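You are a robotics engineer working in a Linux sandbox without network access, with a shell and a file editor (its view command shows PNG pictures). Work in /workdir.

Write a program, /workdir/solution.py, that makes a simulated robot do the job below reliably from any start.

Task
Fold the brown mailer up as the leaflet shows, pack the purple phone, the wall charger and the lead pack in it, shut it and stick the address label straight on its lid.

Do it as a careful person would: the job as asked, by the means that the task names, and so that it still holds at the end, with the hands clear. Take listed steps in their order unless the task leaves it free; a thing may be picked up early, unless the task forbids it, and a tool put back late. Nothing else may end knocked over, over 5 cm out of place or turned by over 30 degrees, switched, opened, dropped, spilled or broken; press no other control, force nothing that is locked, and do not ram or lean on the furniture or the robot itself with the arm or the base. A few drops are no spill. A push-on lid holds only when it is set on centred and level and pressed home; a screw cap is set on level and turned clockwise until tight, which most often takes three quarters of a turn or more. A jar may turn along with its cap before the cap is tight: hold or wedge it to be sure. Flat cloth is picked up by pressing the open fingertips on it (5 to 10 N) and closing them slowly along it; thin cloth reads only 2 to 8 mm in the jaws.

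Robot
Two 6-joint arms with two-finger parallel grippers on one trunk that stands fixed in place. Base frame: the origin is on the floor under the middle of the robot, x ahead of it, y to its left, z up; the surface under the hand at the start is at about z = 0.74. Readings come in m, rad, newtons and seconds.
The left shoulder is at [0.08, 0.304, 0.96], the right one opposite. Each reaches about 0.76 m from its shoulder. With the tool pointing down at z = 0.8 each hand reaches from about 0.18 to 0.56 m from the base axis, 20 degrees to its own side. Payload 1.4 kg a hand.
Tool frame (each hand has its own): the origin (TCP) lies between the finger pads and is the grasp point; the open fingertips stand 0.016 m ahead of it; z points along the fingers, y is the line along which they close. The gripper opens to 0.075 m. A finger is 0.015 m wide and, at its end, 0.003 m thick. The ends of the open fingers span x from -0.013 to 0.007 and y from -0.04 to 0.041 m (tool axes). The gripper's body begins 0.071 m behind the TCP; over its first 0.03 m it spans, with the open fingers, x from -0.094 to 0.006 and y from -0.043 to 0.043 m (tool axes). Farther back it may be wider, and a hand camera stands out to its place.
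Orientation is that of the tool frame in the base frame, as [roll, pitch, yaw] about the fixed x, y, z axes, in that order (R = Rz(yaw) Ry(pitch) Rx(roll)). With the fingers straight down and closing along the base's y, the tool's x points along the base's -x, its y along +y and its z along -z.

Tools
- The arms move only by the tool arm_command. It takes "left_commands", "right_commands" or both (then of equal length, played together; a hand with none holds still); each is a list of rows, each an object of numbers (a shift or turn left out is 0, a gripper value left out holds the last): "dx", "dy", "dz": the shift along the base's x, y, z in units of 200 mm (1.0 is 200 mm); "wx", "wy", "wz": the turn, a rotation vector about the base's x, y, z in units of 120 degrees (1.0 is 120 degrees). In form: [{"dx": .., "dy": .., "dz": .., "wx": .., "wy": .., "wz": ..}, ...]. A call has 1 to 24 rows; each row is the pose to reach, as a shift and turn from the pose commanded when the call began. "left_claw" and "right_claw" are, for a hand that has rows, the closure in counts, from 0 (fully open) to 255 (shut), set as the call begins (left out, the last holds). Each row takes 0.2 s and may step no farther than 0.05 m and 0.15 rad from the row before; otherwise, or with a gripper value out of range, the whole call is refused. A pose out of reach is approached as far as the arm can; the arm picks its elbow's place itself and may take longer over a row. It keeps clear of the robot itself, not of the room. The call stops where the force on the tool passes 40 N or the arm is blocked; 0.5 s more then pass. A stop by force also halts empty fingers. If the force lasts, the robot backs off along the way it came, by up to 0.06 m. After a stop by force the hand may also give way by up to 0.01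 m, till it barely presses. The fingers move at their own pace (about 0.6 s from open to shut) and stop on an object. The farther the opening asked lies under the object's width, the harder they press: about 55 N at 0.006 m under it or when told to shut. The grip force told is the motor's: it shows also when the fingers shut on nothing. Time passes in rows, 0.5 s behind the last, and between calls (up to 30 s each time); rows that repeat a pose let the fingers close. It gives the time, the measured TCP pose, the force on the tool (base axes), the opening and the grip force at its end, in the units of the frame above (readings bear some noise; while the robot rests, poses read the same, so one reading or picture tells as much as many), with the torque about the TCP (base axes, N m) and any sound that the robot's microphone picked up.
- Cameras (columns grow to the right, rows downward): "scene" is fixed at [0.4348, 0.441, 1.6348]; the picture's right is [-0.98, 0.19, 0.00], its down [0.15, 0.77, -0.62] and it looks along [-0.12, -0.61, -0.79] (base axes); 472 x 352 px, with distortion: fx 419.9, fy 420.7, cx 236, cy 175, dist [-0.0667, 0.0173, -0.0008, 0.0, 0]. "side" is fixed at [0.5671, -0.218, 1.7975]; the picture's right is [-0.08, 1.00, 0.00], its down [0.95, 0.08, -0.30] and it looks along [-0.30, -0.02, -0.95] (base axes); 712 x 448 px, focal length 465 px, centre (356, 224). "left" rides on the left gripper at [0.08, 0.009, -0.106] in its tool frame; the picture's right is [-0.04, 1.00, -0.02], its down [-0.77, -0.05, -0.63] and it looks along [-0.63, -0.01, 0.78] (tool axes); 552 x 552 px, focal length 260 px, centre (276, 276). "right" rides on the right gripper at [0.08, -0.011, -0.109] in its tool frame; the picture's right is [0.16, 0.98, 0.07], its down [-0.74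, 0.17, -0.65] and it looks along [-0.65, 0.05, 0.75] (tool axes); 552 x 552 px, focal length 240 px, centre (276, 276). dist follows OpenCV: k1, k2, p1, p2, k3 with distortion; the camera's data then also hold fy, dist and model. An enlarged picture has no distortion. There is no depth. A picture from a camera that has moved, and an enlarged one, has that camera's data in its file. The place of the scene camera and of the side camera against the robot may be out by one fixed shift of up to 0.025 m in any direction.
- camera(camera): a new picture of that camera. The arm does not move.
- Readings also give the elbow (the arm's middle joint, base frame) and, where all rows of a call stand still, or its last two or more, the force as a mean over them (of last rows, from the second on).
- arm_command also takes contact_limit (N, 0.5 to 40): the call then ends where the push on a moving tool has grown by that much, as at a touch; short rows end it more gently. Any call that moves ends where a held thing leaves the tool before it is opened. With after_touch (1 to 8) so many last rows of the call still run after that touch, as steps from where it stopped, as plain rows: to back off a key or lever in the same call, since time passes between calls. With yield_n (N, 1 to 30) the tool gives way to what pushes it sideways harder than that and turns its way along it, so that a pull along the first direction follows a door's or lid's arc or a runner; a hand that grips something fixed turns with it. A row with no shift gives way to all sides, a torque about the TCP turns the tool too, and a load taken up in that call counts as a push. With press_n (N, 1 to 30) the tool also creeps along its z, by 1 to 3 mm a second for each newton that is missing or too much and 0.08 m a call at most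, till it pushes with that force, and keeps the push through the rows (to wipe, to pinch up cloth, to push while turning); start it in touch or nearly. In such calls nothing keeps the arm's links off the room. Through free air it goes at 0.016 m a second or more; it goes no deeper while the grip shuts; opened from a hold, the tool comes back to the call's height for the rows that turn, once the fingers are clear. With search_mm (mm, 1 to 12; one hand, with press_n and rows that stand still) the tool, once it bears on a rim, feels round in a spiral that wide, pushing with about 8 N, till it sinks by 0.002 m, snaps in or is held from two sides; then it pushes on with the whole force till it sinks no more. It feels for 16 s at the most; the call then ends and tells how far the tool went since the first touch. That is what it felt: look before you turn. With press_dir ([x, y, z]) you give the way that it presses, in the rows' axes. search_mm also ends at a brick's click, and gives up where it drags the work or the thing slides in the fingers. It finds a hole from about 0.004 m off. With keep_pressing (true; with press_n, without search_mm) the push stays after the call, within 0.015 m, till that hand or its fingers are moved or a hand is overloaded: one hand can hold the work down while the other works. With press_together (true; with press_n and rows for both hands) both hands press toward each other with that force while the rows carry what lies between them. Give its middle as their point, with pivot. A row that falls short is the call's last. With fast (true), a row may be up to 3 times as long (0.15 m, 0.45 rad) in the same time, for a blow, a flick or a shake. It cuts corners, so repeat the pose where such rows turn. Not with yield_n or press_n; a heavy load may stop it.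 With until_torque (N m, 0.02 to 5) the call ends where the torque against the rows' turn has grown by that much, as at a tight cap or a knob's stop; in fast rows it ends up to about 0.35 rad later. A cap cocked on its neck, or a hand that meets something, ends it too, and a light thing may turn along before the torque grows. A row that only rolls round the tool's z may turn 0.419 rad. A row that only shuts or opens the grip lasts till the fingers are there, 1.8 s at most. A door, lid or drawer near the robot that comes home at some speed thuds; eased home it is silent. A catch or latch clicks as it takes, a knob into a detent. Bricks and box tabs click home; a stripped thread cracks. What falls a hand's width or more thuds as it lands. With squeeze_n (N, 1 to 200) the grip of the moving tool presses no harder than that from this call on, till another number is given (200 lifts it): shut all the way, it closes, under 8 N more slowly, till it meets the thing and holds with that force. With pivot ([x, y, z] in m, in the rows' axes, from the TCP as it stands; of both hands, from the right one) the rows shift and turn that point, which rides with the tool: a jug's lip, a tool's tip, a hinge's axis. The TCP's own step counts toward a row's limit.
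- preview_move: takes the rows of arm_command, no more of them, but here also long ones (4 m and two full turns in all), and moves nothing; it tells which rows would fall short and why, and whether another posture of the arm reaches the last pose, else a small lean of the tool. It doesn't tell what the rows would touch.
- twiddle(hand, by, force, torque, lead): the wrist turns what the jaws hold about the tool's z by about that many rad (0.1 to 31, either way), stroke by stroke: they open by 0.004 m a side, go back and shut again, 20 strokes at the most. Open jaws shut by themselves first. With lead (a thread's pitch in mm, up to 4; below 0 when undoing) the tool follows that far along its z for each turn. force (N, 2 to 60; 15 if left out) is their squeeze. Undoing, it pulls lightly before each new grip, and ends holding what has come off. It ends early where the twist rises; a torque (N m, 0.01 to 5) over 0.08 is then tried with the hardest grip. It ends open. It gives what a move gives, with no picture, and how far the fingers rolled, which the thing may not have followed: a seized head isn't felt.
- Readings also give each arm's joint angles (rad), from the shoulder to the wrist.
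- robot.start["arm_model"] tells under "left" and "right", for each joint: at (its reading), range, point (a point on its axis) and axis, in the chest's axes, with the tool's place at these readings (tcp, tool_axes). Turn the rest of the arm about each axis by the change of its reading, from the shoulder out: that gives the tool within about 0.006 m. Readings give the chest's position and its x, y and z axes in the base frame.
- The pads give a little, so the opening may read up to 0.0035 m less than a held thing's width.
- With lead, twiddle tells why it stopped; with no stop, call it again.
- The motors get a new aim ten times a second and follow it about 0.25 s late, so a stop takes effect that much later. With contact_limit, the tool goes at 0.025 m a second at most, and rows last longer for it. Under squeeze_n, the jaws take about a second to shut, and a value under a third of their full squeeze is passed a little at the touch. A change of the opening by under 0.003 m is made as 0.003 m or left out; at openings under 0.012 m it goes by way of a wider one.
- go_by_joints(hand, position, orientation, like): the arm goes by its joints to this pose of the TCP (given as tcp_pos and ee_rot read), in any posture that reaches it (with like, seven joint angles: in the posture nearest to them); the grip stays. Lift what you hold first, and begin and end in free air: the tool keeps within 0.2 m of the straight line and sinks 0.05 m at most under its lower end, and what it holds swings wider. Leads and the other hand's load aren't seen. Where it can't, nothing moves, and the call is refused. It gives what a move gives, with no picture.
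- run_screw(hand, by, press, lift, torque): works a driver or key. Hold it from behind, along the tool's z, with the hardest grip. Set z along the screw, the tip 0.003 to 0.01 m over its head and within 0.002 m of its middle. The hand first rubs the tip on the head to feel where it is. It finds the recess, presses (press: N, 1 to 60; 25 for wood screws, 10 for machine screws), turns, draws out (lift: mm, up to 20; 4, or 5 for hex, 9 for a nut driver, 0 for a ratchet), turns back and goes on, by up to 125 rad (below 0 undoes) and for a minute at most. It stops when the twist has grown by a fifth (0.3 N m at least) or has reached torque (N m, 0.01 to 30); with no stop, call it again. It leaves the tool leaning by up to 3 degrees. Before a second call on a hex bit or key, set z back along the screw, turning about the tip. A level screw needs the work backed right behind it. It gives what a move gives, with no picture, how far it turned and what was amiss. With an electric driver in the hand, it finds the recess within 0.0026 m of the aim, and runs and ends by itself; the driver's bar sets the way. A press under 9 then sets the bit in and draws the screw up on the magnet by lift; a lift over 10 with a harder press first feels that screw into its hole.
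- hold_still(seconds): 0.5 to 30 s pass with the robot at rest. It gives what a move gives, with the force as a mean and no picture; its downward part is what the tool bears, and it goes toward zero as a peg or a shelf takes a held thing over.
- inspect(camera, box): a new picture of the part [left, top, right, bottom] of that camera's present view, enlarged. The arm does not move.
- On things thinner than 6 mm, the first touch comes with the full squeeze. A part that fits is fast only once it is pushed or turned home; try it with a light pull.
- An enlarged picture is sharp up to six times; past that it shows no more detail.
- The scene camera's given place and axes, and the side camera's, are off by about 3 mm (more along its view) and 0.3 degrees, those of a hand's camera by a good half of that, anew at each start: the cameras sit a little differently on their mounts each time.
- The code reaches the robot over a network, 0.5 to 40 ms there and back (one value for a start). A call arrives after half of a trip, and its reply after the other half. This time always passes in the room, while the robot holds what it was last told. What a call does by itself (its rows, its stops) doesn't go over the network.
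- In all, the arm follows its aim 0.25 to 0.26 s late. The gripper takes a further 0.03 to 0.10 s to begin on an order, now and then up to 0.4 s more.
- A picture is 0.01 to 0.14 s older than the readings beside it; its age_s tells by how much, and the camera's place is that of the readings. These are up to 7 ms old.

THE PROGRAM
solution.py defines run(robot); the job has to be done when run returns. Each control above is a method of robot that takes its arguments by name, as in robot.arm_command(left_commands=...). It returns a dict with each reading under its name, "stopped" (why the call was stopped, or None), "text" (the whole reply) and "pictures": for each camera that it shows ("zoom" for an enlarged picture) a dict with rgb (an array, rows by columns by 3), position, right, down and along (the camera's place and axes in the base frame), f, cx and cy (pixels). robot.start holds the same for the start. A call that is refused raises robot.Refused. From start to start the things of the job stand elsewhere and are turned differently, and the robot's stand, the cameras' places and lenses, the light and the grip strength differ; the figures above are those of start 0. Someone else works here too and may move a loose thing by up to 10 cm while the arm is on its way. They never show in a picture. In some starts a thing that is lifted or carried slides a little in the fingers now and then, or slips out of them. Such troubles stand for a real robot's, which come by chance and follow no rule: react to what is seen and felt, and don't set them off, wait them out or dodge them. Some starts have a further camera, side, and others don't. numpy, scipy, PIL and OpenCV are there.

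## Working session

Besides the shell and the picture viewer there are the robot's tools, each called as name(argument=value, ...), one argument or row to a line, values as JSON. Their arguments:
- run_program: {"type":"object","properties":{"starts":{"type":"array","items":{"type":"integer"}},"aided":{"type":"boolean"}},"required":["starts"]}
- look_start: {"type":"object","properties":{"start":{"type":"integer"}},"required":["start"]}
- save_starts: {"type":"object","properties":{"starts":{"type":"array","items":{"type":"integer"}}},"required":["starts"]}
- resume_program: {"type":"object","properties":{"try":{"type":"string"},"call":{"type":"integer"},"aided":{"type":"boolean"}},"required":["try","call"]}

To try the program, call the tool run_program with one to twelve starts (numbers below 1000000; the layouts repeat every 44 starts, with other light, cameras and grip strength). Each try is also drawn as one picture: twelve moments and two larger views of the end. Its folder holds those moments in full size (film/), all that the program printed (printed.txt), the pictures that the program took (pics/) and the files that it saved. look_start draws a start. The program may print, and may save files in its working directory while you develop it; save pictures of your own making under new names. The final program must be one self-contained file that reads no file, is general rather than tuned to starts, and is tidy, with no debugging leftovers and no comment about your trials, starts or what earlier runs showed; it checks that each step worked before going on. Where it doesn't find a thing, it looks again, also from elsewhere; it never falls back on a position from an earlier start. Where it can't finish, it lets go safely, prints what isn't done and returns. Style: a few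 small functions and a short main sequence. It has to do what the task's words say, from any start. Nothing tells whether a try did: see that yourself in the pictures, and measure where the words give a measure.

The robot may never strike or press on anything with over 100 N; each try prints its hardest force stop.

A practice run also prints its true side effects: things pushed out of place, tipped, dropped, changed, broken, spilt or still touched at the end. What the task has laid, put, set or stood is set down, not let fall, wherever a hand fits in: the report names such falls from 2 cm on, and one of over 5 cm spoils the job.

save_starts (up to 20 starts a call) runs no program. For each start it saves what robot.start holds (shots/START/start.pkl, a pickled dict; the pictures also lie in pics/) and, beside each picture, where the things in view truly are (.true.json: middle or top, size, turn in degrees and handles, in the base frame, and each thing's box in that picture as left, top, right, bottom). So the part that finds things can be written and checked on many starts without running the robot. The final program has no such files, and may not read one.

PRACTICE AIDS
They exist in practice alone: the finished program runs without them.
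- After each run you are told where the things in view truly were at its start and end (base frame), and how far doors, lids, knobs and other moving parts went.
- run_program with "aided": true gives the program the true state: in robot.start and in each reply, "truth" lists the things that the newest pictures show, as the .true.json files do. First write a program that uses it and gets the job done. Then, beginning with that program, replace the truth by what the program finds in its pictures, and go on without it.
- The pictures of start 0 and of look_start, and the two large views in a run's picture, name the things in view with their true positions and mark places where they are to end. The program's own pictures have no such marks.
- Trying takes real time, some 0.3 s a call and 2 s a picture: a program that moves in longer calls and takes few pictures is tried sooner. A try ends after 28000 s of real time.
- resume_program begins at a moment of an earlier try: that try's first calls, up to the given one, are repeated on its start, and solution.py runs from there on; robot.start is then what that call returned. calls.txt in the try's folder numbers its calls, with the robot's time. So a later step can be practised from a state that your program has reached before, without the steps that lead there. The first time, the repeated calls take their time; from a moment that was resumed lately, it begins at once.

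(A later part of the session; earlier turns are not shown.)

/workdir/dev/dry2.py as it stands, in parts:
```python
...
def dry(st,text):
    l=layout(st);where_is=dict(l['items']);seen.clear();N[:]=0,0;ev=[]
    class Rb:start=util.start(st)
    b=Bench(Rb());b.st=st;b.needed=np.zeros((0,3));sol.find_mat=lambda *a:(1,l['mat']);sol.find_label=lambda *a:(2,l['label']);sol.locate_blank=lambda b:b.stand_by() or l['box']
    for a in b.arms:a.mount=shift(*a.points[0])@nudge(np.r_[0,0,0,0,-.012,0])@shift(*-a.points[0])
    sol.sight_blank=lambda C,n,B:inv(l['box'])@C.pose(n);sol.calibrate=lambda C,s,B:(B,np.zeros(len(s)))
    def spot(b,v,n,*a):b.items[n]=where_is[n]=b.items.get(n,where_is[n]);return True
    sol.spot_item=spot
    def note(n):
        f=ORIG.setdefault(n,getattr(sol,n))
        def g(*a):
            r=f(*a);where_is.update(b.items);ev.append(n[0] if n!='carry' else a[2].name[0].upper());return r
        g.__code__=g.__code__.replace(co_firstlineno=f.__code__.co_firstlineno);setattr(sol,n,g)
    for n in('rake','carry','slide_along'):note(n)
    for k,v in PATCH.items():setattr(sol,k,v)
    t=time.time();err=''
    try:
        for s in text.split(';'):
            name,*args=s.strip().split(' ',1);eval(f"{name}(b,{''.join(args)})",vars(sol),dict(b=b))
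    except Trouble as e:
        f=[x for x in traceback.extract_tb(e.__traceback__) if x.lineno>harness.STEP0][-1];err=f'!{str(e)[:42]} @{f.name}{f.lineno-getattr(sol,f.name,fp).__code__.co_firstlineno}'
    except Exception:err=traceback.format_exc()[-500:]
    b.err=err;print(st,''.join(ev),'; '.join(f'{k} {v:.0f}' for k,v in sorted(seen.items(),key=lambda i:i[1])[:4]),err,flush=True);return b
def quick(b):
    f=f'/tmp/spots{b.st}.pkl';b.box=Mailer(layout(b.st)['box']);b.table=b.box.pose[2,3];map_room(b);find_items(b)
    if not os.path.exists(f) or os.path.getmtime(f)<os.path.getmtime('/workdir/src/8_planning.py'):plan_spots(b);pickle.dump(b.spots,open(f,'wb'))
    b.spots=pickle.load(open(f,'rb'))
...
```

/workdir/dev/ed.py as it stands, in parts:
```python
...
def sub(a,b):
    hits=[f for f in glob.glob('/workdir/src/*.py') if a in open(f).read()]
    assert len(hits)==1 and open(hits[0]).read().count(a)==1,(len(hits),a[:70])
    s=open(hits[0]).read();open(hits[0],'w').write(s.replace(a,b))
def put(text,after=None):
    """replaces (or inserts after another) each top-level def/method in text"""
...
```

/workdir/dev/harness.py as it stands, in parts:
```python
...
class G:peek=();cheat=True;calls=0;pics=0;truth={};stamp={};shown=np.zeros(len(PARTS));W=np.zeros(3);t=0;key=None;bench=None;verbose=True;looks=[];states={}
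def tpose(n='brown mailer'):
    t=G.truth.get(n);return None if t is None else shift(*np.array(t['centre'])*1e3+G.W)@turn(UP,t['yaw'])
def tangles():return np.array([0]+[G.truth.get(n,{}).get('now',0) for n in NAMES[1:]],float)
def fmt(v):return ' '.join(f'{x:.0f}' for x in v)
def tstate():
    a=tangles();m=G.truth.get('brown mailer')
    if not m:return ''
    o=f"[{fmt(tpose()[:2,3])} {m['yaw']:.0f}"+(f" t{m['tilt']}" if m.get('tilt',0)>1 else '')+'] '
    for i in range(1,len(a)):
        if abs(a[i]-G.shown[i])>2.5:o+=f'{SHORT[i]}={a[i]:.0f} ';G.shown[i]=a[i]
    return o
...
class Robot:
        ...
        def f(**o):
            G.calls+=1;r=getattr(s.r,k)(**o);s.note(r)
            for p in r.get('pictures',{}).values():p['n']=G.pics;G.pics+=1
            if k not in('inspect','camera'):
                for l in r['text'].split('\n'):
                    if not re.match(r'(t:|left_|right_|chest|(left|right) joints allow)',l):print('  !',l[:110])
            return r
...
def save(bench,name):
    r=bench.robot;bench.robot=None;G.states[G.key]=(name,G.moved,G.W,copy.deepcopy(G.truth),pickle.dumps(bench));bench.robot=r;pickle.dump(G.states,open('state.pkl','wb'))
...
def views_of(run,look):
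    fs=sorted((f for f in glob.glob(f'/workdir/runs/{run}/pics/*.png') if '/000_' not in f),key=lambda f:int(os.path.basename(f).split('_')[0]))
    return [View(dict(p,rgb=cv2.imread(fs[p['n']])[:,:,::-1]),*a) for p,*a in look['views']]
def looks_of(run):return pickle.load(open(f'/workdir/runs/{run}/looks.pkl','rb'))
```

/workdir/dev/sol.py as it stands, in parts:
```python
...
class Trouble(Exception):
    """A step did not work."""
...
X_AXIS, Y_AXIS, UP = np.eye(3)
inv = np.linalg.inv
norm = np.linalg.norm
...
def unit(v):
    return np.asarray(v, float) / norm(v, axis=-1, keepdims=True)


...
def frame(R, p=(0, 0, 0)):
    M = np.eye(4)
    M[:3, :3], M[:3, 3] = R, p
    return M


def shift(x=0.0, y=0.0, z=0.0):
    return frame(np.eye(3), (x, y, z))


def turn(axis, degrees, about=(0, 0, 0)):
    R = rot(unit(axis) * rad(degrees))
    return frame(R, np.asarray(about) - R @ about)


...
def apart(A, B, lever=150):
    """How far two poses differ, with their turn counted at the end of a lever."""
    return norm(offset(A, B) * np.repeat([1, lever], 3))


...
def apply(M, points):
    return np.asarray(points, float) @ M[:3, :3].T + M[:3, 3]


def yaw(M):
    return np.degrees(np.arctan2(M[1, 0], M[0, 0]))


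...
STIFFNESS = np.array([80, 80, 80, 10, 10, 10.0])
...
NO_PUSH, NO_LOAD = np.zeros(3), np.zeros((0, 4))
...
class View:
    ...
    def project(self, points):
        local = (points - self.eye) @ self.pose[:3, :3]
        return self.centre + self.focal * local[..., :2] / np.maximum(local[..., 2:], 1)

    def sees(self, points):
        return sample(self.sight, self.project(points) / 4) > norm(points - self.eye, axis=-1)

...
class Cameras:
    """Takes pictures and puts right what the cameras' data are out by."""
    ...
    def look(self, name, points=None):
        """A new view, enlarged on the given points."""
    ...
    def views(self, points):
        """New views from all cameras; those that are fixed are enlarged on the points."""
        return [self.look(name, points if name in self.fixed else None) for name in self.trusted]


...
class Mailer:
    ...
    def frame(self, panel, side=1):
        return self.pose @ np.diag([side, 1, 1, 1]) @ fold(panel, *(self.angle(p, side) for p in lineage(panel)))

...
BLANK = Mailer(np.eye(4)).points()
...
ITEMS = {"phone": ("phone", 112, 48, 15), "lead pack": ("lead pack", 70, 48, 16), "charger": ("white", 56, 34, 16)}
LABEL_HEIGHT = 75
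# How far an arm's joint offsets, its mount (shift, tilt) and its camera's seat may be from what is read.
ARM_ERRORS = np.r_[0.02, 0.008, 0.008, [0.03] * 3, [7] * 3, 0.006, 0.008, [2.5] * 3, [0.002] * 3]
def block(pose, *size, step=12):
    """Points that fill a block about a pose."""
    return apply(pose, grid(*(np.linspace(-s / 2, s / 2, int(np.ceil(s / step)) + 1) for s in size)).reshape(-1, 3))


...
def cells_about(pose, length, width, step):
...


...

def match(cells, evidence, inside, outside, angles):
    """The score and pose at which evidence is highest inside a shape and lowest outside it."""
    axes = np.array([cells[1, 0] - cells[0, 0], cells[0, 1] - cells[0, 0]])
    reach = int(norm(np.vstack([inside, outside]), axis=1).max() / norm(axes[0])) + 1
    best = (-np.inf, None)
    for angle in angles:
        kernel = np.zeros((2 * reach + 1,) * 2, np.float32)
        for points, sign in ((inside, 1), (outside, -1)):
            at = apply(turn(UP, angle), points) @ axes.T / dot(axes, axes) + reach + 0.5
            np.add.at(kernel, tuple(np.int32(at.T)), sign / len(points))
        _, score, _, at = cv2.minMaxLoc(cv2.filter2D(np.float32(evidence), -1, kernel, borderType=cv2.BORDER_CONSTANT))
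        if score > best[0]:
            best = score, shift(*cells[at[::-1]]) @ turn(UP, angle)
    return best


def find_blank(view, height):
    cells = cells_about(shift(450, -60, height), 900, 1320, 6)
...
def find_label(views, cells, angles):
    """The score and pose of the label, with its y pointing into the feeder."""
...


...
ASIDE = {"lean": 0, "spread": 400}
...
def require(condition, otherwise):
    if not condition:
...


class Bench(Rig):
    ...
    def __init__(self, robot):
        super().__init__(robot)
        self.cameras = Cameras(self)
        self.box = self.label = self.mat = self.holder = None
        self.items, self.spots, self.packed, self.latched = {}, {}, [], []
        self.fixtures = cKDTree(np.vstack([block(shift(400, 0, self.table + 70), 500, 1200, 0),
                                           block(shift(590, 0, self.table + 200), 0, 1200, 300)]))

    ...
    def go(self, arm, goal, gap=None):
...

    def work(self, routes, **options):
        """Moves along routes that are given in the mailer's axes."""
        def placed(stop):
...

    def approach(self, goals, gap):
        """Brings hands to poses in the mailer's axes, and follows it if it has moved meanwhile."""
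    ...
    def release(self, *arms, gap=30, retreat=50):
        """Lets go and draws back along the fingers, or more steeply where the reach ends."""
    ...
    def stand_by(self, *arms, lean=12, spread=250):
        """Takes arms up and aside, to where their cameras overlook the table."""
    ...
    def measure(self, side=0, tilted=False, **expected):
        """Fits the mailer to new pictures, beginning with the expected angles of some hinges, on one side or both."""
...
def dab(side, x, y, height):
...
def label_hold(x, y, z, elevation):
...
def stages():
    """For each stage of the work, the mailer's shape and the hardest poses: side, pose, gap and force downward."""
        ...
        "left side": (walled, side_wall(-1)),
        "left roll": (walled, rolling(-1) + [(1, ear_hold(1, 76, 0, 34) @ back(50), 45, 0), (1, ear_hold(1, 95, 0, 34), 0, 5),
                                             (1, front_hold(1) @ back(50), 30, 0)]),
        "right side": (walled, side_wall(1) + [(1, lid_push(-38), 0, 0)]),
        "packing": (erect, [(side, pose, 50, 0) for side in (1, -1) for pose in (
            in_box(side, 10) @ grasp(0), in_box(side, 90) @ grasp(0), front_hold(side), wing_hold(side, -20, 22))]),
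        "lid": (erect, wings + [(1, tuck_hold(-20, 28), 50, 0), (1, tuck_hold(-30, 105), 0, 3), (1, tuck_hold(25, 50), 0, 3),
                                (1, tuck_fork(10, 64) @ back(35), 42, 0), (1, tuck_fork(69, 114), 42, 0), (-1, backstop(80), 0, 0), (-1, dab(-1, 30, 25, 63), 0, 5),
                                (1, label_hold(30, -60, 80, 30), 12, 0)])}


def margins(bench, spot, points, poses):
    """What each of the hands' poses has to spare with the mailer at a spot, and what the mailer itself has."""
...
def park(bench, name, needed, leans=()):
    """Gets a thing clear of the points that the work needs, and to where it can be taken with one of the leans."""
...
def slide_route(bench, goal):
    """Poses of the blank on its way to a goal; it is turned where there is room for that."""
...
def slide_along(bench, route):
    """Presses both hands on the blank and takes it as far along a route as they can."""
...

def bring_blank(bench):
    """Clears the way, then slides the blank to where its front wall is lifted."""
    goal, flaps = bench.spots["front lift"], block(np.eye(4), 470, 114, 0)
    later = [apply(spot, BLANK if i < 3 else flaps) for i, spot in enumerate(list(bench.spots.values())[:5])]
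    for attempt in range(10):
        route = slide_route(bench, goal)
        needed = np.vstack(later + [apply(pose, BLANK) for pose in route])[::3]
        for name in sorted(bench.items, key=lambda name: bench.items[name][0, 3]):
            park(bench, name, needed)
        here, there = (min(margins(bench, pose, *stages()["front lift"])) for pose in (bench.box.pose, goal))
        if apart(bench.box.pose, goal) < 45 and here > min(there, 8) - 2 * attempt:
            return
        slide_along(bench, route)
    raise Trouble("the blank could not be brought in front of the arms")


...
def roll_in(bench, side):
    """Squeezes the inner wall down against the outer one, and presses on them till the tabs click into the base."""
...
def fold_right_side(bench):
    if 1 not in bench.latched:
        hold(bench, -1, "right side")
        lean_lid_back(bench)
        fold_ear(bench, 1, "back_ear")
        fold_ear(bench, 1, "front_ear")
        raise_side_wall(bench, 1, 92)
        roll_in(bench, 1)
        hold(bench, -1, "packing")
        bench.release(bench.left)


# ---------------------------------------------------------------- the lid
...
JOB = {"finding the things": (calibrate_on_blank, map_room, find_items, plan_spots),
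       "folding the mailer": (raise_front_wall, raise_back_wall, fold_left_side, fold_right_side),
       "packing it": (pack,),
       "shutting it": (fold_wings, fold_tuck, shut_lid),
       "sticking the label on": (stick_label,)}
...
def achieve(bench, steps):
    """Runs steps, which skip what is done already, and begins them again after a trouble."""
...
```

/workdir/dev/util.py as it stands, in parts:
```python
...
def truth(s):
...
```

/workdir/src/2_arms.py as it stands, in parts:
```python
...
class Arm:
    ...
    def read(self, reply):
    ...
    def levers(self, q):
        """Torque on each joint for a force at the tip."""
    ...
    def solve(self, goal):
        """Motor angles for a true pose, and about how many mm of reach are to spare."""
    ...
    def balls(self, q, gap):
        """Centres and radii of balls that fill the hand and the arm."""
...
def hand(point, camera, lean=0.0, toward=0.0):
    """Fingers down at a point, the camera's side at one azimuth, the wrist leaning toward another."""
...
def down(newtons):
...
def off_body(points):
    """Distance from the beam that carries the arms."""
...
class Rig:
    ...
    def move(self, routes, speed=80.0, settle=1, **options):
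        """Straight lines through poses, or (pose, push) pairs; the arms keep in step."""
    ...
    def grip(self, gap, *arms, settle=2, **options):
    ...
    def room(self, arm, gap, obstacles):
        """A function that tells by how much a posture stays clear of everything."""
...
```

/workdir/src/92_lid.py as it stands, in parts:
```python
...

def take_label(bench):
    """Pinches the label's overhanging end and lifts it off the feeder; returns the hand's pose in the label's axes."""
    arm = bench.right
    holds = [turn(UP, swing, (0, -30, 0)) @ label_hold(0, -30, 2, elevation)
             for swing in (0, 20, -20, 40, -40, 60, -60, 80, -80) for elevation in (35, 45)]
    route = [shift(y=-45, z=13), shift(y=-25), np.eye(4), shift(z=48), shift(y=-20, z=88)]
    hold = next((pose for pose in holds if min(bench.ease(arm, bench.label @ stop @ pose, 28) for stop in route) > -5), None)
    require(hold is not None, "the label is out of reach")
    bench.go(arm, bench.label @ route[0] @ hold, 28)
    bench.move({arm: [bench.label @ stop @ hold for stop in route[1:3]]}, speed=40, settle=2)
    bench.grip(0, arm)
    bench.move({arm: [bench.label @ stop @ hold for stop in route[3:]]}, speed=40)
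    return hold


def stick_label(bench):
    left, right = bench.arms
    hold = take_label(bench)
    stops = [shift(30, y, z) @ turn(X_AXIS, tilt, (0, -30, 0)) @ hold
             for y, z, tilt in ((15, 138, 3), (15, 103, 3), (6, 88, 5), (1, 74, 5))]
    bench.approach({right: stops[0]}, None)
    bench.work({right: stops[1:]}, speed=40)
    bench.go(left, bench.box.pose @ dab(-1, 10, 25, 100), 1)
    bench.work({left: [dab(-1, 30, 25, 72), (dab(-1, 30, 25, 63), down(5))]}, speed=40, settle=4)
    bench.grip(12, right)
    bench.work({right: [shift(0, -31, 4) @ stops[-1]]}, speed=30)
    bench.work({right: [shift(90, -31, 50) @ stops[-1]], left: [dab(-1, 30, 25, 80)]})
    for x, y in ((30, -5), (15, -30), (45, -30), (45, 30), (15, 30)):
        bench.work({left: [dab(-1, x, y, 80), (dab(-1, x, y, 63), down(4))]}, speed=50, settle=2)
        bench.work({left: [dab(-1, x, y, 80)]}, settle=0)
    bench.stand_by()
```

```bash
cd /workdir && ./py <<'E'
from ed import *
put('''
    def ease(self, arm, pose, gap=0, newtons=0, berth=5):
        """How many mm a pose, pressing down with a force, has to spare: of reach and of room."""
        q, spare = arm.solve(pose)
        if spare < -30:
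            return spare
        centres, radii = arm.balls(q, gap)
        aimed = arm.balls(np.clip(q + arm.levers(q) @ down(newtons) / STIFFNESS, arm.low, arm.high), gap)[0]
        return min(spare, (np.minimum(self.fixtures.query(centres)[0] - berth, off_body(aimed) - 18) - radii).min())
''')
put('''
def take_label(bench):
    """Pinches the label's overhanging end and lifts it off the feeder; returns the hand's pose in the label's axes."""
    def route(swing, camera, elevation):
        return [bench.label @ turn(UP, swing, (0, -30, 0)) @ label_hold(0, y, z, elevation) @ turn(UP, camera)
                for y, z in ((-75, 15), (-55, 2), (-30, 2), (-30, 50), (-45, 90))]

    arm = bench.right
    ways = [(*way, elevation) for elevation in (35, 45)
            for way in ((0, 0), (20, 0), (-20, 0), (20, 180), (40, 0), (40, 180), (-40, 0), (52, 0), (52, 180))]
    for _ in range(3):
        way = max(ways, key=lambda way: min(8, *(bench.ease(arm, pose, 28, berth=-15) for pose in route(*way))))
        bench.go(arm, route(*way)[0], 28)
        before, bench.label = bench.label, spot_label(bench, bench.label)
        if apart(before, bench.label, 40) < 10:
            break
    stops = route(*way)
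    bench.move({arm: stops[1:3]}, speed=40, settle=2)
    bench.grip(0, arm)
    arm.source = stops[2]
    bench.move({arm: stops[3:]}, speed=40)
    return inv(bench.label) @ arm.source
''')
put('''
def spot_label(bench, about):
    """Where the label is, given about where it should be."""
    cells = cells_about(about, 300, 300, 1.5)
    score, pose = find_label(bench.cameras.views(block(about, 220, 220, 0)), cells, yaw(about) + np.arange(-40, 41))
    require(score > 0.45, "the label is not where it should be")
    return pose
''',after='take_label')
put('''
def stick_label(bench):
    """The right hand holds the label just over the lid; the left one dabs it down, and then presses it on."""
    left, right = bench.arms
    if not bench.labelled:
        hold = take_label(bench)
        stops = [shift(30, y, z) @ turn(X_AXIS, tilt, (0, -30, 0))
                 for y, z, tilt in ((15, 138, 3), (15, 103, 3), (6, 88, 5), (1, 74, 5))]
        bench.approach({right: stops[0] @ hold}, None)
        bench.work({right: [stops[1] @ hold]}, speed=40, settle=3)
        expected = bench.box.pose @ shift(30, 15, 103)
        hold = inv(spot_label(bench, expected)) @ expected @ hold
        bench.work({right: [stop @ hold for stop in stops[1:]]}, speed=40)
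        bench.go(left, bench.box.pose @ dab(-1, 10, 25, 100), 1)
        right.source, bench.labelled = None, True
        bench.work({left: [dab(-1, 30, 25, 72), (dab(-1, 30, 25, 63), down(5))]}, speed=40, settle=4)
        bench.grip(12, right)
        bench.work({right: [shift(0, -31, 4) @ stops[-1] @ hold]}, speed=30)
        bench.work({right: [shift(90, -31, 50) @ stops[-1] @ hold], left: [dab(-1, 30, 25, 80)]})
    bench.stand_by(right)
    bench.approach({left: dab(-1, 30, 10, 95)}, 1)
    for x, y in ((30, -5), (15, -30), (45, -30), (45, 30), (15, 30)):
        bench.work({left: [dab(-1, x, y, 80), (dab(-1, x, y, 63), down(4))]}, speed=50, settle=2)
        bench.work({left: [dab(-1, x, y, 80)]}, settle=0)
    bench.stand_by()
    bench.measure()
    place = bench.box.pose @ shift(30, 0, 64)
    require(apart(place, spot_label(bench, place), 100) < 25, "the label is not straight on the lid")
''')
sub("        self.items, self.spots, self.packed, self.latched = {}, {}, [], []\n","        self.items, self.spots, self.packed, self.latched, self.labelled = {}, {}, [], [], False\n")
E
cat >> dev/harness.py <<'E'
def load(data,robot):
    b=pickle.loads(data);b.robot=robot
    for k,v in dict(labelled=False).items():b.__dict__.setdefault(k,v)
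    for a in b.arms:a.__dict__.setdefault('source',None)
    return b
def verdict():
    if 'brown mailer' not in G.truth:return
    B=inv(tpose());o=[]
    for n in('purple phone','lead pack','wall charger','address label'):
        if n in G.truth:P=B@tpose(n);o.append(f"{n.split()[-1][:5]} {fmt([*P[:3,3],yaw(P)])}"+(f" t{G.truth[n]['tilt']}" if G.truth[n].get('tilt',0)>3 else ''))
    print('END',f't{G.t:.0f}',' | '.join(o),'|',fmt(tangles()[1:]))
def JOBS(b,first=0,last=9):
    # the real main sequence, with a saved state after each step
    def logged(f):
        def g(b):
            try:f(b)
            except (Trouble,b.robot.Refused):print('TROUBLE in',f.__name__,G.moved,end=' ');save(b,'trouble');raise
            save(b,f.__name__);print(f'== #{G.moved} {f.__name__} t{G.t:.0f} {tstate()}')
        return g
    for name,fs in list(JOB.items())[first:last]:
        if not achieve(b,tuple(map(logged,fs))):print('GAVE UP',name);break
    verdict()
sol.JOBS=JOBS
E
./py - <<'E'
import re
s=open('/workdir/src/92_lid.py').read()
a=s.index('def take_label');b=s.index('def spot_label');c=s.index('def stick_label')
open('/workdir/src/92_lid.py','w').write(s[:a]+s[b:c]+s[a:b]+s[c:])
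s=open('/workdir/dev/dry2.py').read()
s=s.replace("    sol.spot_item=spot\n","    sol.spot_item=spot;sol.spot_label=lambda b,a:a;sol.from_above=lambda *a:np.ones(1);Cameras.look=lambda *a:0\n")
open('/workdir/dev/dry2.py','w').write(s)
E
./build; time ./py dev/dry2.py "ALL" 0 2 13 18 11 12 17 30
```

```text
0 RLR  !the right arm finds no free way @rake11
2 RRLsssRLRRR HANDS slide_alon15 6 
13 LRsRRL  
18 LRRLsRLR FIXr carry9 1 
11 LsLLLL HANDS hold13 5; HANDS hold12 5; HANDS fold_right9 5 
17 LLsLLLL  
12 RRLRsRRRR FIXr carry11 1; BEAMr carry13 1; BEAMr carry15 7; BEAMr carry11 7 
30 Ls ITEMl raise_back21 -5 !the left hand is 21 mm short of its goal @steer5
real	2m25.167s
user	4m29.297s
sys	0m0.315s
```

```bash
cd /workdir && ./do "JOBS 4"
```

```text
(no output)
```

resume_program(
  try="088_start1",
  call=633,
  aided=true,
)

```text
start 1: the program ran to its end; ended at 981 s after 139 calls; force stops 0; side effects: none; picture: runs/089_start1/film.png
truly, at the start (base frame, m): brown mailer middle [0.315, 0.036, 0.747], turned -91.0 degrees; purple phone middle [0.376, 0.336, 0.754], turned 58.0 degrees; brown mailer inside top [0.319, 0.036, 0.748], turned -91.0 degrees; wall charger middle [0.566, 0.234, 0.754], turned -128.0 degrees; lead pack middle [0.496, 0.357, 0.754], turned 136.0 degrees; address label middle [0.469, -0.295, 0.821], turned -100.0 degrees; brown mailer right front ear middle [0.228, -0.076, 0.747], turned to -0.0 degrees (shut 90.0, open 0.0); brown mailer front wall middle [0.229, 0.037, 0.747], turned to 0.0 degrees (shut 90.0, open 0.0); brown mailer right outer wall middle [0.314, -0.086, 0.747], turned to -0.0 degrees (shut 90.0, open 0.0); brown mailer right wall top middle [0.313, -0.12, 0.747], turned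 to 0.0 degrees (shut 90.0, open 0.0); brown mailer left inner wall middle [0.317, 0.224, 0.747], turned to 0.0 degrees (shut 90.0, open 0.0); brown mailer left wall top middle [0.317, 0.191, 0.747], turned to 0.0 degrees (shut 90.0, open 0.0); brown mailer right inner wall middle [0.313, -0.152, 0.747], turned to 0.0 degrees (shut 90.0, open 0.0); brown mailer left outer wall middle [0.317, 0.158, 0.747], turned to -0.0 degrees (shut 90.0, open 0.0); brown mailer right back ear middle [0.399, -0.078, 0.747], turned to 0.0 degrees (shut 90.0, open 0.0); brown mailer back wall middle [0.402, 0.035, 0.747], turned to -0.0 degrees (shut 90.0, open 0.0)
truly, at the end (base frame, m): brown mailer middle [0.377, 0.004, 0.747], turned -88.0 degrees; purple phone middle [0.369, 0.01, 0.756], turned 1.0 degrees; brown mailer inside top [0.381, 0.004, 0.748], turned -88.0 degrees; wall charger middle [0.372, -0.002, 0.787], turned -89.0 degrees; lead pack middle [0.37, 0.007, 0.771], turned 91.0 degrees; address label middle [0.47, -0.225, 0.775], turned -88.0 degrees; brown mailer left wall top middle [0.374, 0.093, 0.809], turned to 88.8 degrees (shut 90.0, open 0.0); brown mailer right wall top middle [0.38, -0.085, 0.809], turned to 88.5 degrees (shut 90.0, open 0.0); brown mailer left lid wing middle [0.373, 0.085, 0.784], turned to 93.8 degrees (shut 90.0, open 0.0); brown mailer left outer wall middle [0.374, 0.095, 0.778], turned to 89.6 degrees (shut 90.0, open 0.0); brown mailer left inner wall middle [0.374, 0.09, 0.779], turned to 90.5 degrees (shut 90.0, open 0.0); brown mailer right lid wing middle [0.379, -0.078, 0.784], turned to 91.8 degrees (shut 90.0, open 0.0); brown mailer right outer wall middle [0.38, -0.087, 0.778], turned to 89.6 degrees (shut 90.0, open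 0.0); brown mailer right inner wall middle [0.38, -0.082, 0.779], turned to 90.8 degrees (shut 90.0, open 0.0); brown mailer lid middle [0.377, 0.004, 0.808], turned to 90.3 degrees (shut 90.0, open 0.0); label feeder middle [0.509, -0.302, 0.784], turned -100.0 degrees
truly, parts that move: brown mailer right front ear turns from 90 (shut) to 0 (open) degrees: -0 at the start, -0 to 89.5 on the way, 89.5 at the end; brown mailer front wall turns from 90 (shut) to 0 (open) degrees: 0 at the start, 0 to 90 on the way, 89.2 at the end; brown mailer right outer wall turns from 90 (shut) to 0 (open) degrees: -0 at the start, -0 to 89.6 on the way, 89.6 at the end; brown mailer right wall top turns from 90 (shut) to 0 (open) degrees: 0 at the start, 0 to 88.5 on the way, 88.5 at the end; brown mailer left inner wall turns from 90 (shut) to 0 (open) degrees: 0 at the start, 0 to 90.5 on the way, 90.5 at the end; brown mailer left wall top turns from 90 (shut) to 0 (open) degrees: 0 at the start, 0 to 88.8 on the way, 88.8 at the end; brown mailer right inner wall turns from 90 (shut) to 0 (open) degrees: 0 at the start, 0 to 90.8 on the way, 90.8 at the end; brown mailer left outer wall turns from 90 (shut) to 0 (open) degrees: -0 at the start, -0 to 89.6 on the way, 89.6 at the end
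```

```bash
cd /workdir && ./last 1 633 800 | grep -v "stick_labe2[0-9] |l"
```

```text
#634 take_label11 go [373 14 -87] F=89 B=91 L=90 T=89 rfe=90 lfe=90 rbe=90 lbe=90 rw=92 lw=94 ro=90 lo=90 rt=88 lt=89 ri=91 li=90 |r g28/0 f0 0 0 p283 13 89
#638 LABEL0 1.47 e6 -7 1
#639 take_label16 |r g28/0 f0 1 -1 p295 55 77
#640 take_label17 |r g0/52 f0 1 -2 p296 60 83
#641 take_label19 |r g0/52 f1 3 -1 p291 41 163
MOVED 642 address label -64 267 -24
#646 stick_labe7 LOOK1 [373 14 -87] : e0 1 1 rw-10 lt+6 q0.78 ~lfe98 rbe84 lbe84 ri99
MOVED 647 address label 2 1 -32
#647 stick_labe8 |r g0/52 f0 0 1 p28 -14 105
#651 LABEL2 0.41 e17 203 -40
TROUBLE in stick_label 647 Trouble: the label is not where it should be
MOVED 652 address label 85 -211 18
#652 put_back4 go [375 11 -88] |r g0/52 f8 -2 0 p245 79 128
MOVED 653 address label 6 3 -14
NEAR 653 let_go/put_back5 4
#653 put_back5 |r g0/52 f9 0 -2 p239 82 95
#654 let_go4 |l g0/40 f1 0 -1 p-107 85 77
#655 let_go4 |l g30/0 f-1 0 1 p-104 82 74
#656 let_go4 |l g30/0 f2 0 -2 p-147 89 108
NEAR 657 achieve/let_go4 7
#657 let_go4 |r g0/52 f1 2 -2 p235 81 95
MOVED 658 address label 15 1 -22
#658 let_go4 |r g30/0 f0 -2 1 p239 82 95
MOVED 659 address label -22 3 -41
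#659 let_go4 |r g30/0 f0 -3 1 p240 41 122
#665 take_stock5 LOOK3 [375 11 -88] : e-0 3 2 lfe+7 rw-18 ri+8 q0.82 ~rfe82 rbe83 lbe85
#674 LABEL5 0.85 e-164 51 10
#679 LABEL6 0.71 e-75 38 -10
#684 LABEL7 0.63 e-138 88 20
TROUBLE in stick_label 680 Trouble: the right hand is 7 mm short of its goal
#685 let_go4 |l g20/0 f0 0 0 p-242 -80 275
#686 let_go4 |l g30/0 f0 0 0 p-241 -80 275
#687 let_go4 |l g30/0 f0 -1 -1 p-238 -72 326
#688 let_go4 |r g28/0 f-1 -2 1 p285 -37 92
#689 let_go4 |r g31/0 f0 0 0 p286 -40 90
#690 let_go4 |r g31/0 f-1 -5 2 p274 -75 122
#696 take_stock5 LOOK8 [375 11 -88] : e-0 3 2 lfe+6 rw-18 lw-17 ri+6 li+5 q0.81 ~rfe80 rbe82 lbe85
#705 LABEL10 0.66 e-72 40 -9
#711 LABEL11 0.68 e-131 93 25
#716 LABEL12 0.74 e-73 40 -9
#717 take_label16 |r g28/0 f0 0 0 p293 5 79
#718 take_label17 |r g0/38 f0 0 -1 p292 6 79
#719 take_label19 |r g0/38 f1 1 0 p285 -9 162
#724 stick_labe7 LOOK13 [375 11 -88] : e0 2 1 rw-20 lw-18 ri+6 q0.81 ~rfe83 rbe84 li95
#725 stick_labe8 |r g0/38 f0 0 0 p29 -16 105
#729 LABEL14 0.20 e149 23 -13
TROUBLE in stick_label 725 Trouble: the label is not where it should be
#731 put_back5 |r g0/38 f1 1 -1 p294 5 79
#732 let_go4 |l g20/0 f0 0 0 p-241 -77 275
#733 let_go4 |l g30/0 f0 0 0 p-242 -76 275
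#734 let_go4 |l g30/0 f-1 -1 -2 p-237 -72 326
#735 let_go4 |r g0/38 f-1 -1 1 p293 6 78
#736 let_go4 |r g30/0 f0 1 0 p293 4 77
#737 let_go4 |r g30/0 f1 -2 0 p270 -27 108
#743 take_stock5 LOOK15 [375 11 -88] : e-0 2 1 rw-17 lw-12 ri+6 li+10 q0.82 ~rfe82 rbe84 lbe85
#752 LABEL17 0.66 e-139 88 20
#758 LABEL18 0.72 e-72 40 -9
#764 LABEL19 0.61 e-137 91 21
TROUBLE in stick_label 760 Trouble: the right hand is 7 mm short of its goal
#765 let_go4 |l g20/0 f0 0 0 p-242 -76 275
#766 let_go4 |l g30/0 f0 0 0 p-242 -75 275
#767 let_go4 |l g30/0 f-1 -1 -1 p-240 -69 326
#768 let_go4 |r g28/0 f0 -1 0 p284 -39 90
#769 let_go4 |r g31/0 f0 -1 1 p286 -41 89
#770 let_go4 |r g31/0 f2 -1 -1 p274 -77 121
GAVE UP sticking the label on
END t981 phone -6 -8 9 89 | pack -3 -7 24 179 | charg 6 -5 40 -1 | label 232 85 28 0 t71 | 89 91 90 89 90 90 90 90 92 94 90 90 88 89 91 90
== #772 JOBS 4 t981 [375 11 -88] 
```

```bash
cd /workdir && cat dev/see.py | head -12; cat > dev/seel.py <<'E'
from harness import *
run=sys.argv[1];L=looks_of(run);rows=[]
for k in sys.argv[2:]:
    l=L[int(k)];ims=[]
    for v in views_of(run,l):
        t=l['truth']['address label'];T=shift(*np.array(t['centre'])*1e3+l['W'])@turn(UP,t['yaw'])
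        c=cells_about(T,200,200,.8);p=v.project(c).astype(np.float32)
        im=np.uint8(np.clip(cv2.remap(v.rgb-8,p[...,0],p[...,1],cv2.INTER_LINEAR)*(.5+.5*v.sees(c))[...,None],0,255))[:,:,::-1].copy()
        cv2.rectangle(im,(125-53,125-37),(125+53,125+37),(0,0,255),1);ims.append(im)
    rows.append(np.hstack(ims))
cv2.imwrite('/tmp/m.png',np.vstack(rows))
E
./py dev/seel.py 089_start1 0 2
```

```text
# ./py dev/see.py RUN look,look [cams] [width]: the looks' pictures with the true (green) model drawn on
from harness import *
def overlay(v,box,im,col,k):
    for p in PARTS:
        P=box.rim(*p)[:,0];ok=box.trace(v.eye,P,PARTS)[0]<3
        for x in v.project(P[ok]):cv2.circle(im,tuple(np.int32((x+.5)*k*16)),12,col,-1,cv2.LINE_AA,4)
def see(run,looks,cams=None,w=330,boxes=None,cols=5):
    run=glob.glob(f'/workdir/runs/{run}*')[0].split('/')[-1];L=looks_of(run);ims=[]
    for i in looks:
        for j,v in enumerate(views_of(run,L[i])):
            if cams and str(j) not in cams:continue
            im=np.uint8(np.clip((v.rgb-8)/255,0,1)**.8*255)[:,:,::-1];k=w/max(im.shape[:2]);im=cv2.resize(im,None,fx=k,fy=k,interpolation=cv2.INTER_AREA)
```

View /tmp/m.png

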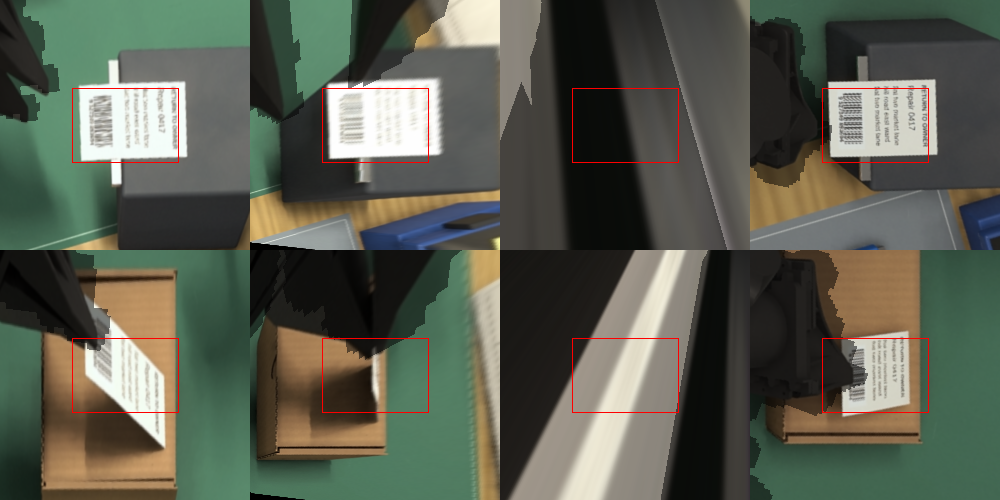

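```bash
cd /workdir && ls runs/089_start1/ runs/089_start1/film | head -30; grep -n -E "^ *(19|20|652|653)[ :.]" runs/089_start1/calls.txt | cut -c1-200; sed -n '/^#652/,/^#654/p' runs/089_start1/log.txt; ls runs/089_start1/pics | sed -n '25,40p' | tr '\n' ' '
```

```text
runs/089_start1/:
calls.txt
film
film.png
log.txt
looks.pkl
new
pics
printed.txt
solution.py
state.pkl

runs/089_start1/film:
00_773s.png
01_773s.png
02_816s.png
03_816s.png
04_860s.png
05_860s.png
06_909s.png
07_909s.png
08_959s.png
09_959s.png
10_981s.png
11_981s.png
19:19 38.8 s arm_command
20:20 38.8 s inspect
652:652 842.3 s arm_command
653:653 844.1 s arm_command
#652 let_go/put_back4 go [375 11 -88] |r g0/52 f8 -2 0 p245 79 128
MOVED 653 address label 6 3 -14
NEAR 653 let_go/put_back5 4
#653 let_go/put_back5 |r g0/52 f9 0 -2 p239 82 95
#654 achieve/let_go4 |l g0/40 f1 0 -1 p-107 85 77
721_zoom.json 721_zoom.png 722_zoom.json 722_zoom.png 723_zoom.json 723_zoom.png 724_zoom.json 724_zoom.png 725_zoom.json 725_zoom.png 726_zoom.json 726_zoom.png 727_zoom.json 727_zoom.png 728_zoom.json 728_zoom.png 
```

```bash
cd /workdir && ./py <<'E'
from ed import *
put('''
def match(cells, evidence, inside, outside, angles):
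    """The score and pose at which evidence is highest inside a shape and lowest outside it."""
    x, y = cells[1, 0] - cells[0, 0], cells[0, 1] - cells[0, 0]
    axes = unit(np.array([x, y, np.cross(x, y)])).T
    reach = int(norm(np.vstack([inside, outside]), axis=1).max() / norm(x)) + 1
    best = (-np.inf, None)
    for angle in angles:
        kernel = np.zeros((2 * reach + 1,) * 2, np.float32)
        for points, sign in ((inside, 1), (outside, -1)):
            at = apply(turn(UP, angle), points)[:, :2] / norm(x) + reach + 0.5
            np.add.at(kernel, tuple(np.int32(at.T)), sign / len(points))
        _, score, _, at = cv2.minMaxLoc(cv2.filter2D(np.float32(evidence), -1, kernel, borderType=cv2.BORDER_CONSTANT))
        if score > best[0]:
            best = score, frame(axes, cells[at[::-1]]) @ turn(UP, angle)
    return best
''')
put('''
    def views(self, points, afar=False):
        """New views from all cameras, or only from the fixed ones; these are enlarged on the points."""
        return [self.look(name, points if name in self.fixed else None)
                for name in self.trusted if name in self.fixed or not afar]
''')
put('''
def label_hold(swing, camera, elevation, y=0, z=0):
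    """In the label's axes: the hand that pinches its near end, moved ahead and up."""
    return shift(y=-30) @ turn(UP, swing) @ hand((0, y, z), camera, 90 - elevation, -90)
''')
sub("(1, label_hold(30, -60, 80, 30), 12, 0)","(1, LABEL_PLACE @ label_hold(0, 0, 30, -30, 16), 12, 0)")
sub("LABEL_HEIGHT = 75\n","LABEL_HEIGHT, LABEL_PLACE = 75, shift(30, 0, 64)\n")
put('''
def spot_label(bench, about, size, afar):
    """The score and pose of the label, given about where it should be."""
    views = bench.cameras.views(block(about, size, size, 0), afar)
    return find_label(views, cells_about(about, size, size, 1.5), range(-40, 41))
''')
put('''
def take_label(bench):
    """Pinches the label's overhanging end and lifts it off the feeder; returns how the hand is turned against it."""
    def route(way):
        return [bench.label @ label_hold(*way, y, z) for y, z in ((-45, 15), (-25, 2), (0, 2), (0, 50), (-15, 90))]

    arm = bench.right
    ways = [(*way, elevation) for elevation in (35, 45)
            for way in ((0, 0), (20, 0), (-20, 0), (20, 180), (40, 0), (40, 180), (-40, 0), (52, 0), (52, 180))]
    for _ in range(3):
        way = max(ways, key=lambda way: min(8, *(bench.ease(arm, pose, 28, berth=-15) for pose in route(way))))
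        bench.go(arm, route(way)[0], 28)
        before, (score, label) = bench.label, spot_label(bench, bench.label, 300, afar=False)
        require(score > 1, "the label is not on the feeder")
        bench.label = label
        if apart(before, label, 40) < 10:
            break
    stops = route(way)
    bench.move({arm: stops[1:3]}, speed=40, settle=2)
    bench.grip(0, arm)
    arm.load, arm.source = np.insert(block(inv(label_hold(*way[:2], 0)), 50, 75, 0, step=25), 3, 8, 1), stops[2]
    bench.move({arm: stops[3:]}, speed=40)
    return way[:2]
''')
put('''
def lay_label(bench, way):
    """The right hand lowers the label onto the lid, far end first, and lets go once the left one has dabbed it down."""
    left, right = bench.arms
    stops = [label_hold(*way, *stop) for stop in ((32, 15, 74), (32, 15, 39), (30, 6, 24), (30, 1, 10))]
    bench.approach({right: LABEL_PLACE @ stops[0]}, None)
    expected = right.pose @ inv(label_hold(*way, 0))
    score, seen = spot_label(bench, expected, 150, afar=True)
    right.load, right.source = NO_LOAD, None
    require(score > 0.3, "the label is not in the hand")
    place = LABEL_PLACE @ inv(seen) @ expected if apart(expected, seen, 70) > 8 else LABEL_PLACE
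    bench.labelled = True
    bench.work({right: [place @ stop for stop in stops]}, speed=40)
    bench.go(left, bench.box.pose @ dab(-1, 10, 25, 100), 1)
    bench.work({left: [dab(-1, 30, 25, 72), (dab(-1, 30, 25, 63), down(5))]}, speed=40, settle=4)
    bench.grip(12, right)
    clear = shift(0, -31, 4) @ place @ stops[-1]
    bench.work({right: [clear]}, speed=30)
    bench.work({right: [shift(90, 0, 46) @ clear], left: [dab(-1, 30, 25, 80)]})
''',after='take_label')
put('''
def stick_label(bench):
    if not bench.labelled:
        lay_label(bench, take_label(bench))
    bench.stand_by(bench.right)
    bench.approach({bench.left: dab(-1, 30, 10, 90)}, 1)
    for x, y in ((30, -5), (15, -30), (45, -30), (45, 30), (15, 30)):
        bench.work({bench.left: [dab(-1, x, y, 80), (dab(-1, x, y, 63), down(4))]}, speed=50, settle=2)
        bench.work({bench.left: [dab(-1, x, y, 80)]}, settle=0)
    bench.stand_by(**ASIDE)
    bench.measure()
    score, label = spot_label(bench, bench.box.pose @ LABEL_PLACE, 220, afar=True)
    require(score > 0.4 and apart(bench.box.pose @ LABEL_PLACE, label, 100) < 25, "the label is not straight on the lid")
''')
s=open('/workdir/dev/dry2.py').read().replace("sol.spot_label=lambda b,a:a","sol.spot_label=lambda b,a,*x,**k:(2,a)");open('/workdir/dev/dry2.py','w').write(s)
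E
./show apart; ./build; ./py - <<'E'
from harness import *
L=looks_of('089_start1');l=L[2];V=views_of('089_start1',l)
B=shift(373,15,L[1]['args'][0])@turn(UP,-86);E=B@LABEL_PLACE@label_hold(0,0,32,15,41)@inv(label_hold(0,0,0))
import harness;harness.keep=lambda*a,**k:0
for v in([V[0]],[V[3]],[V[0],V[3]]):
    s,P=sol.find_label(v,cells_about(E,150,150,1.5),range(-40,41));D=inv(E)@P;print(round(s,2),D[:3,3],yaw(D))
E
```

```text
def apart(A, B, lever=150):
    """How far two poses differ, with their turn counted at the end of a lever."""
    return norm(offset(A, B) * np.repeat([1, lever], 3))

#0 LABEL-1 0.73 384 -16 -87
0.73 [ 1.5 -1.5  0. ] -1.0000000000011162
#0 LABEL-1 0.75 383 -13 -84
0.75 [-1.5 -3.   0. ] 1.9999999999988853
#0 LABEL-1 0.72 384 -13 -85
0.72 [-1.5 -1.5  0. ] 0.9999999999988839
```

```bash
cd /workdir && ./py <<'E'
from ed import *
sub('''        roll_in(bench, 1)
        hold(bench, -1, "packing")
        bench.release(bench.left)
''','''        roll_in(bench, 1)
    bench.stand_by(bench.right)
    hold(bench, -1, "packing")
    bench.release(bench.left)
''')
E
./do "JOBS"; ./py dev/dry2.py ALL 5 9
```

```text
9 LLsLLLrLL ITEMl raise_back21 -5; ITEMl raise_back24 -5; ITEMl raise_back13 -2; ITEMl raise_back20 -1 
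5 LsLLLL ITEMl steer5 -1; ITEMl raise_back24 -1; ITEMl raise_side6 1 
```

```bash
cd /workdir && ./py <<'E'
from ed import *
put('''
def work_area(bench):
    """Low points that the mailer and the hands pass through before it is packed."""
    points = []
    for name, (outline, poses) in list(stages().items())[:-1]:
        points.append(apply(bench.spots[name], outline))
        for side, pose, gap, _ in poses:
            centres, radii = bench.arm(side).balls(bench.arm(side).solve(bench.spots[name] @ pose)[0], gap)
            points.append(centres - np.outer(radii, UP))
    return np.array([point for point in np.vstack(points) if point[2] < bench.table + 30])
''',after='plan_spots')
put('''
def bring_blank(bench):
    """Clears the way, then slides the blank to where its front wall is lifted."""
    goal, later = bench.spots["front lift"], work_area(bench)
    for attempt in range(10):
        route = slide_route(bench, goal)
        needed = np.vstack([later] + [apply(pose, BLANK[::3]) for pose in route])
        for name in sorted(bench.items, key=lambda name: bench.items[name][0, 3]):
            park(bench, name, needed)
        here, there = (min(margins(bench, pose, *stages()["front lift"])) for pose in (bench.box.pose, goal))
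        if apart(bench.box.pose, goal) < 45 and here > min(there, 8) - 2 * attempt:
            return
        slide_along(bench, route)
    raise Trouble("the blank could not be brought in front of the arms")
''')
E
./do "JOBS"; ./py dev/dry2.py ALL 5 9 3 15
```

```text
9 LLsLLLrLL  
5 LLsLLLLL ITEMl steer5 -1; ITEMl raise_back24 -1 
3 RRLsRLRR  
15 LLsLLL  
```

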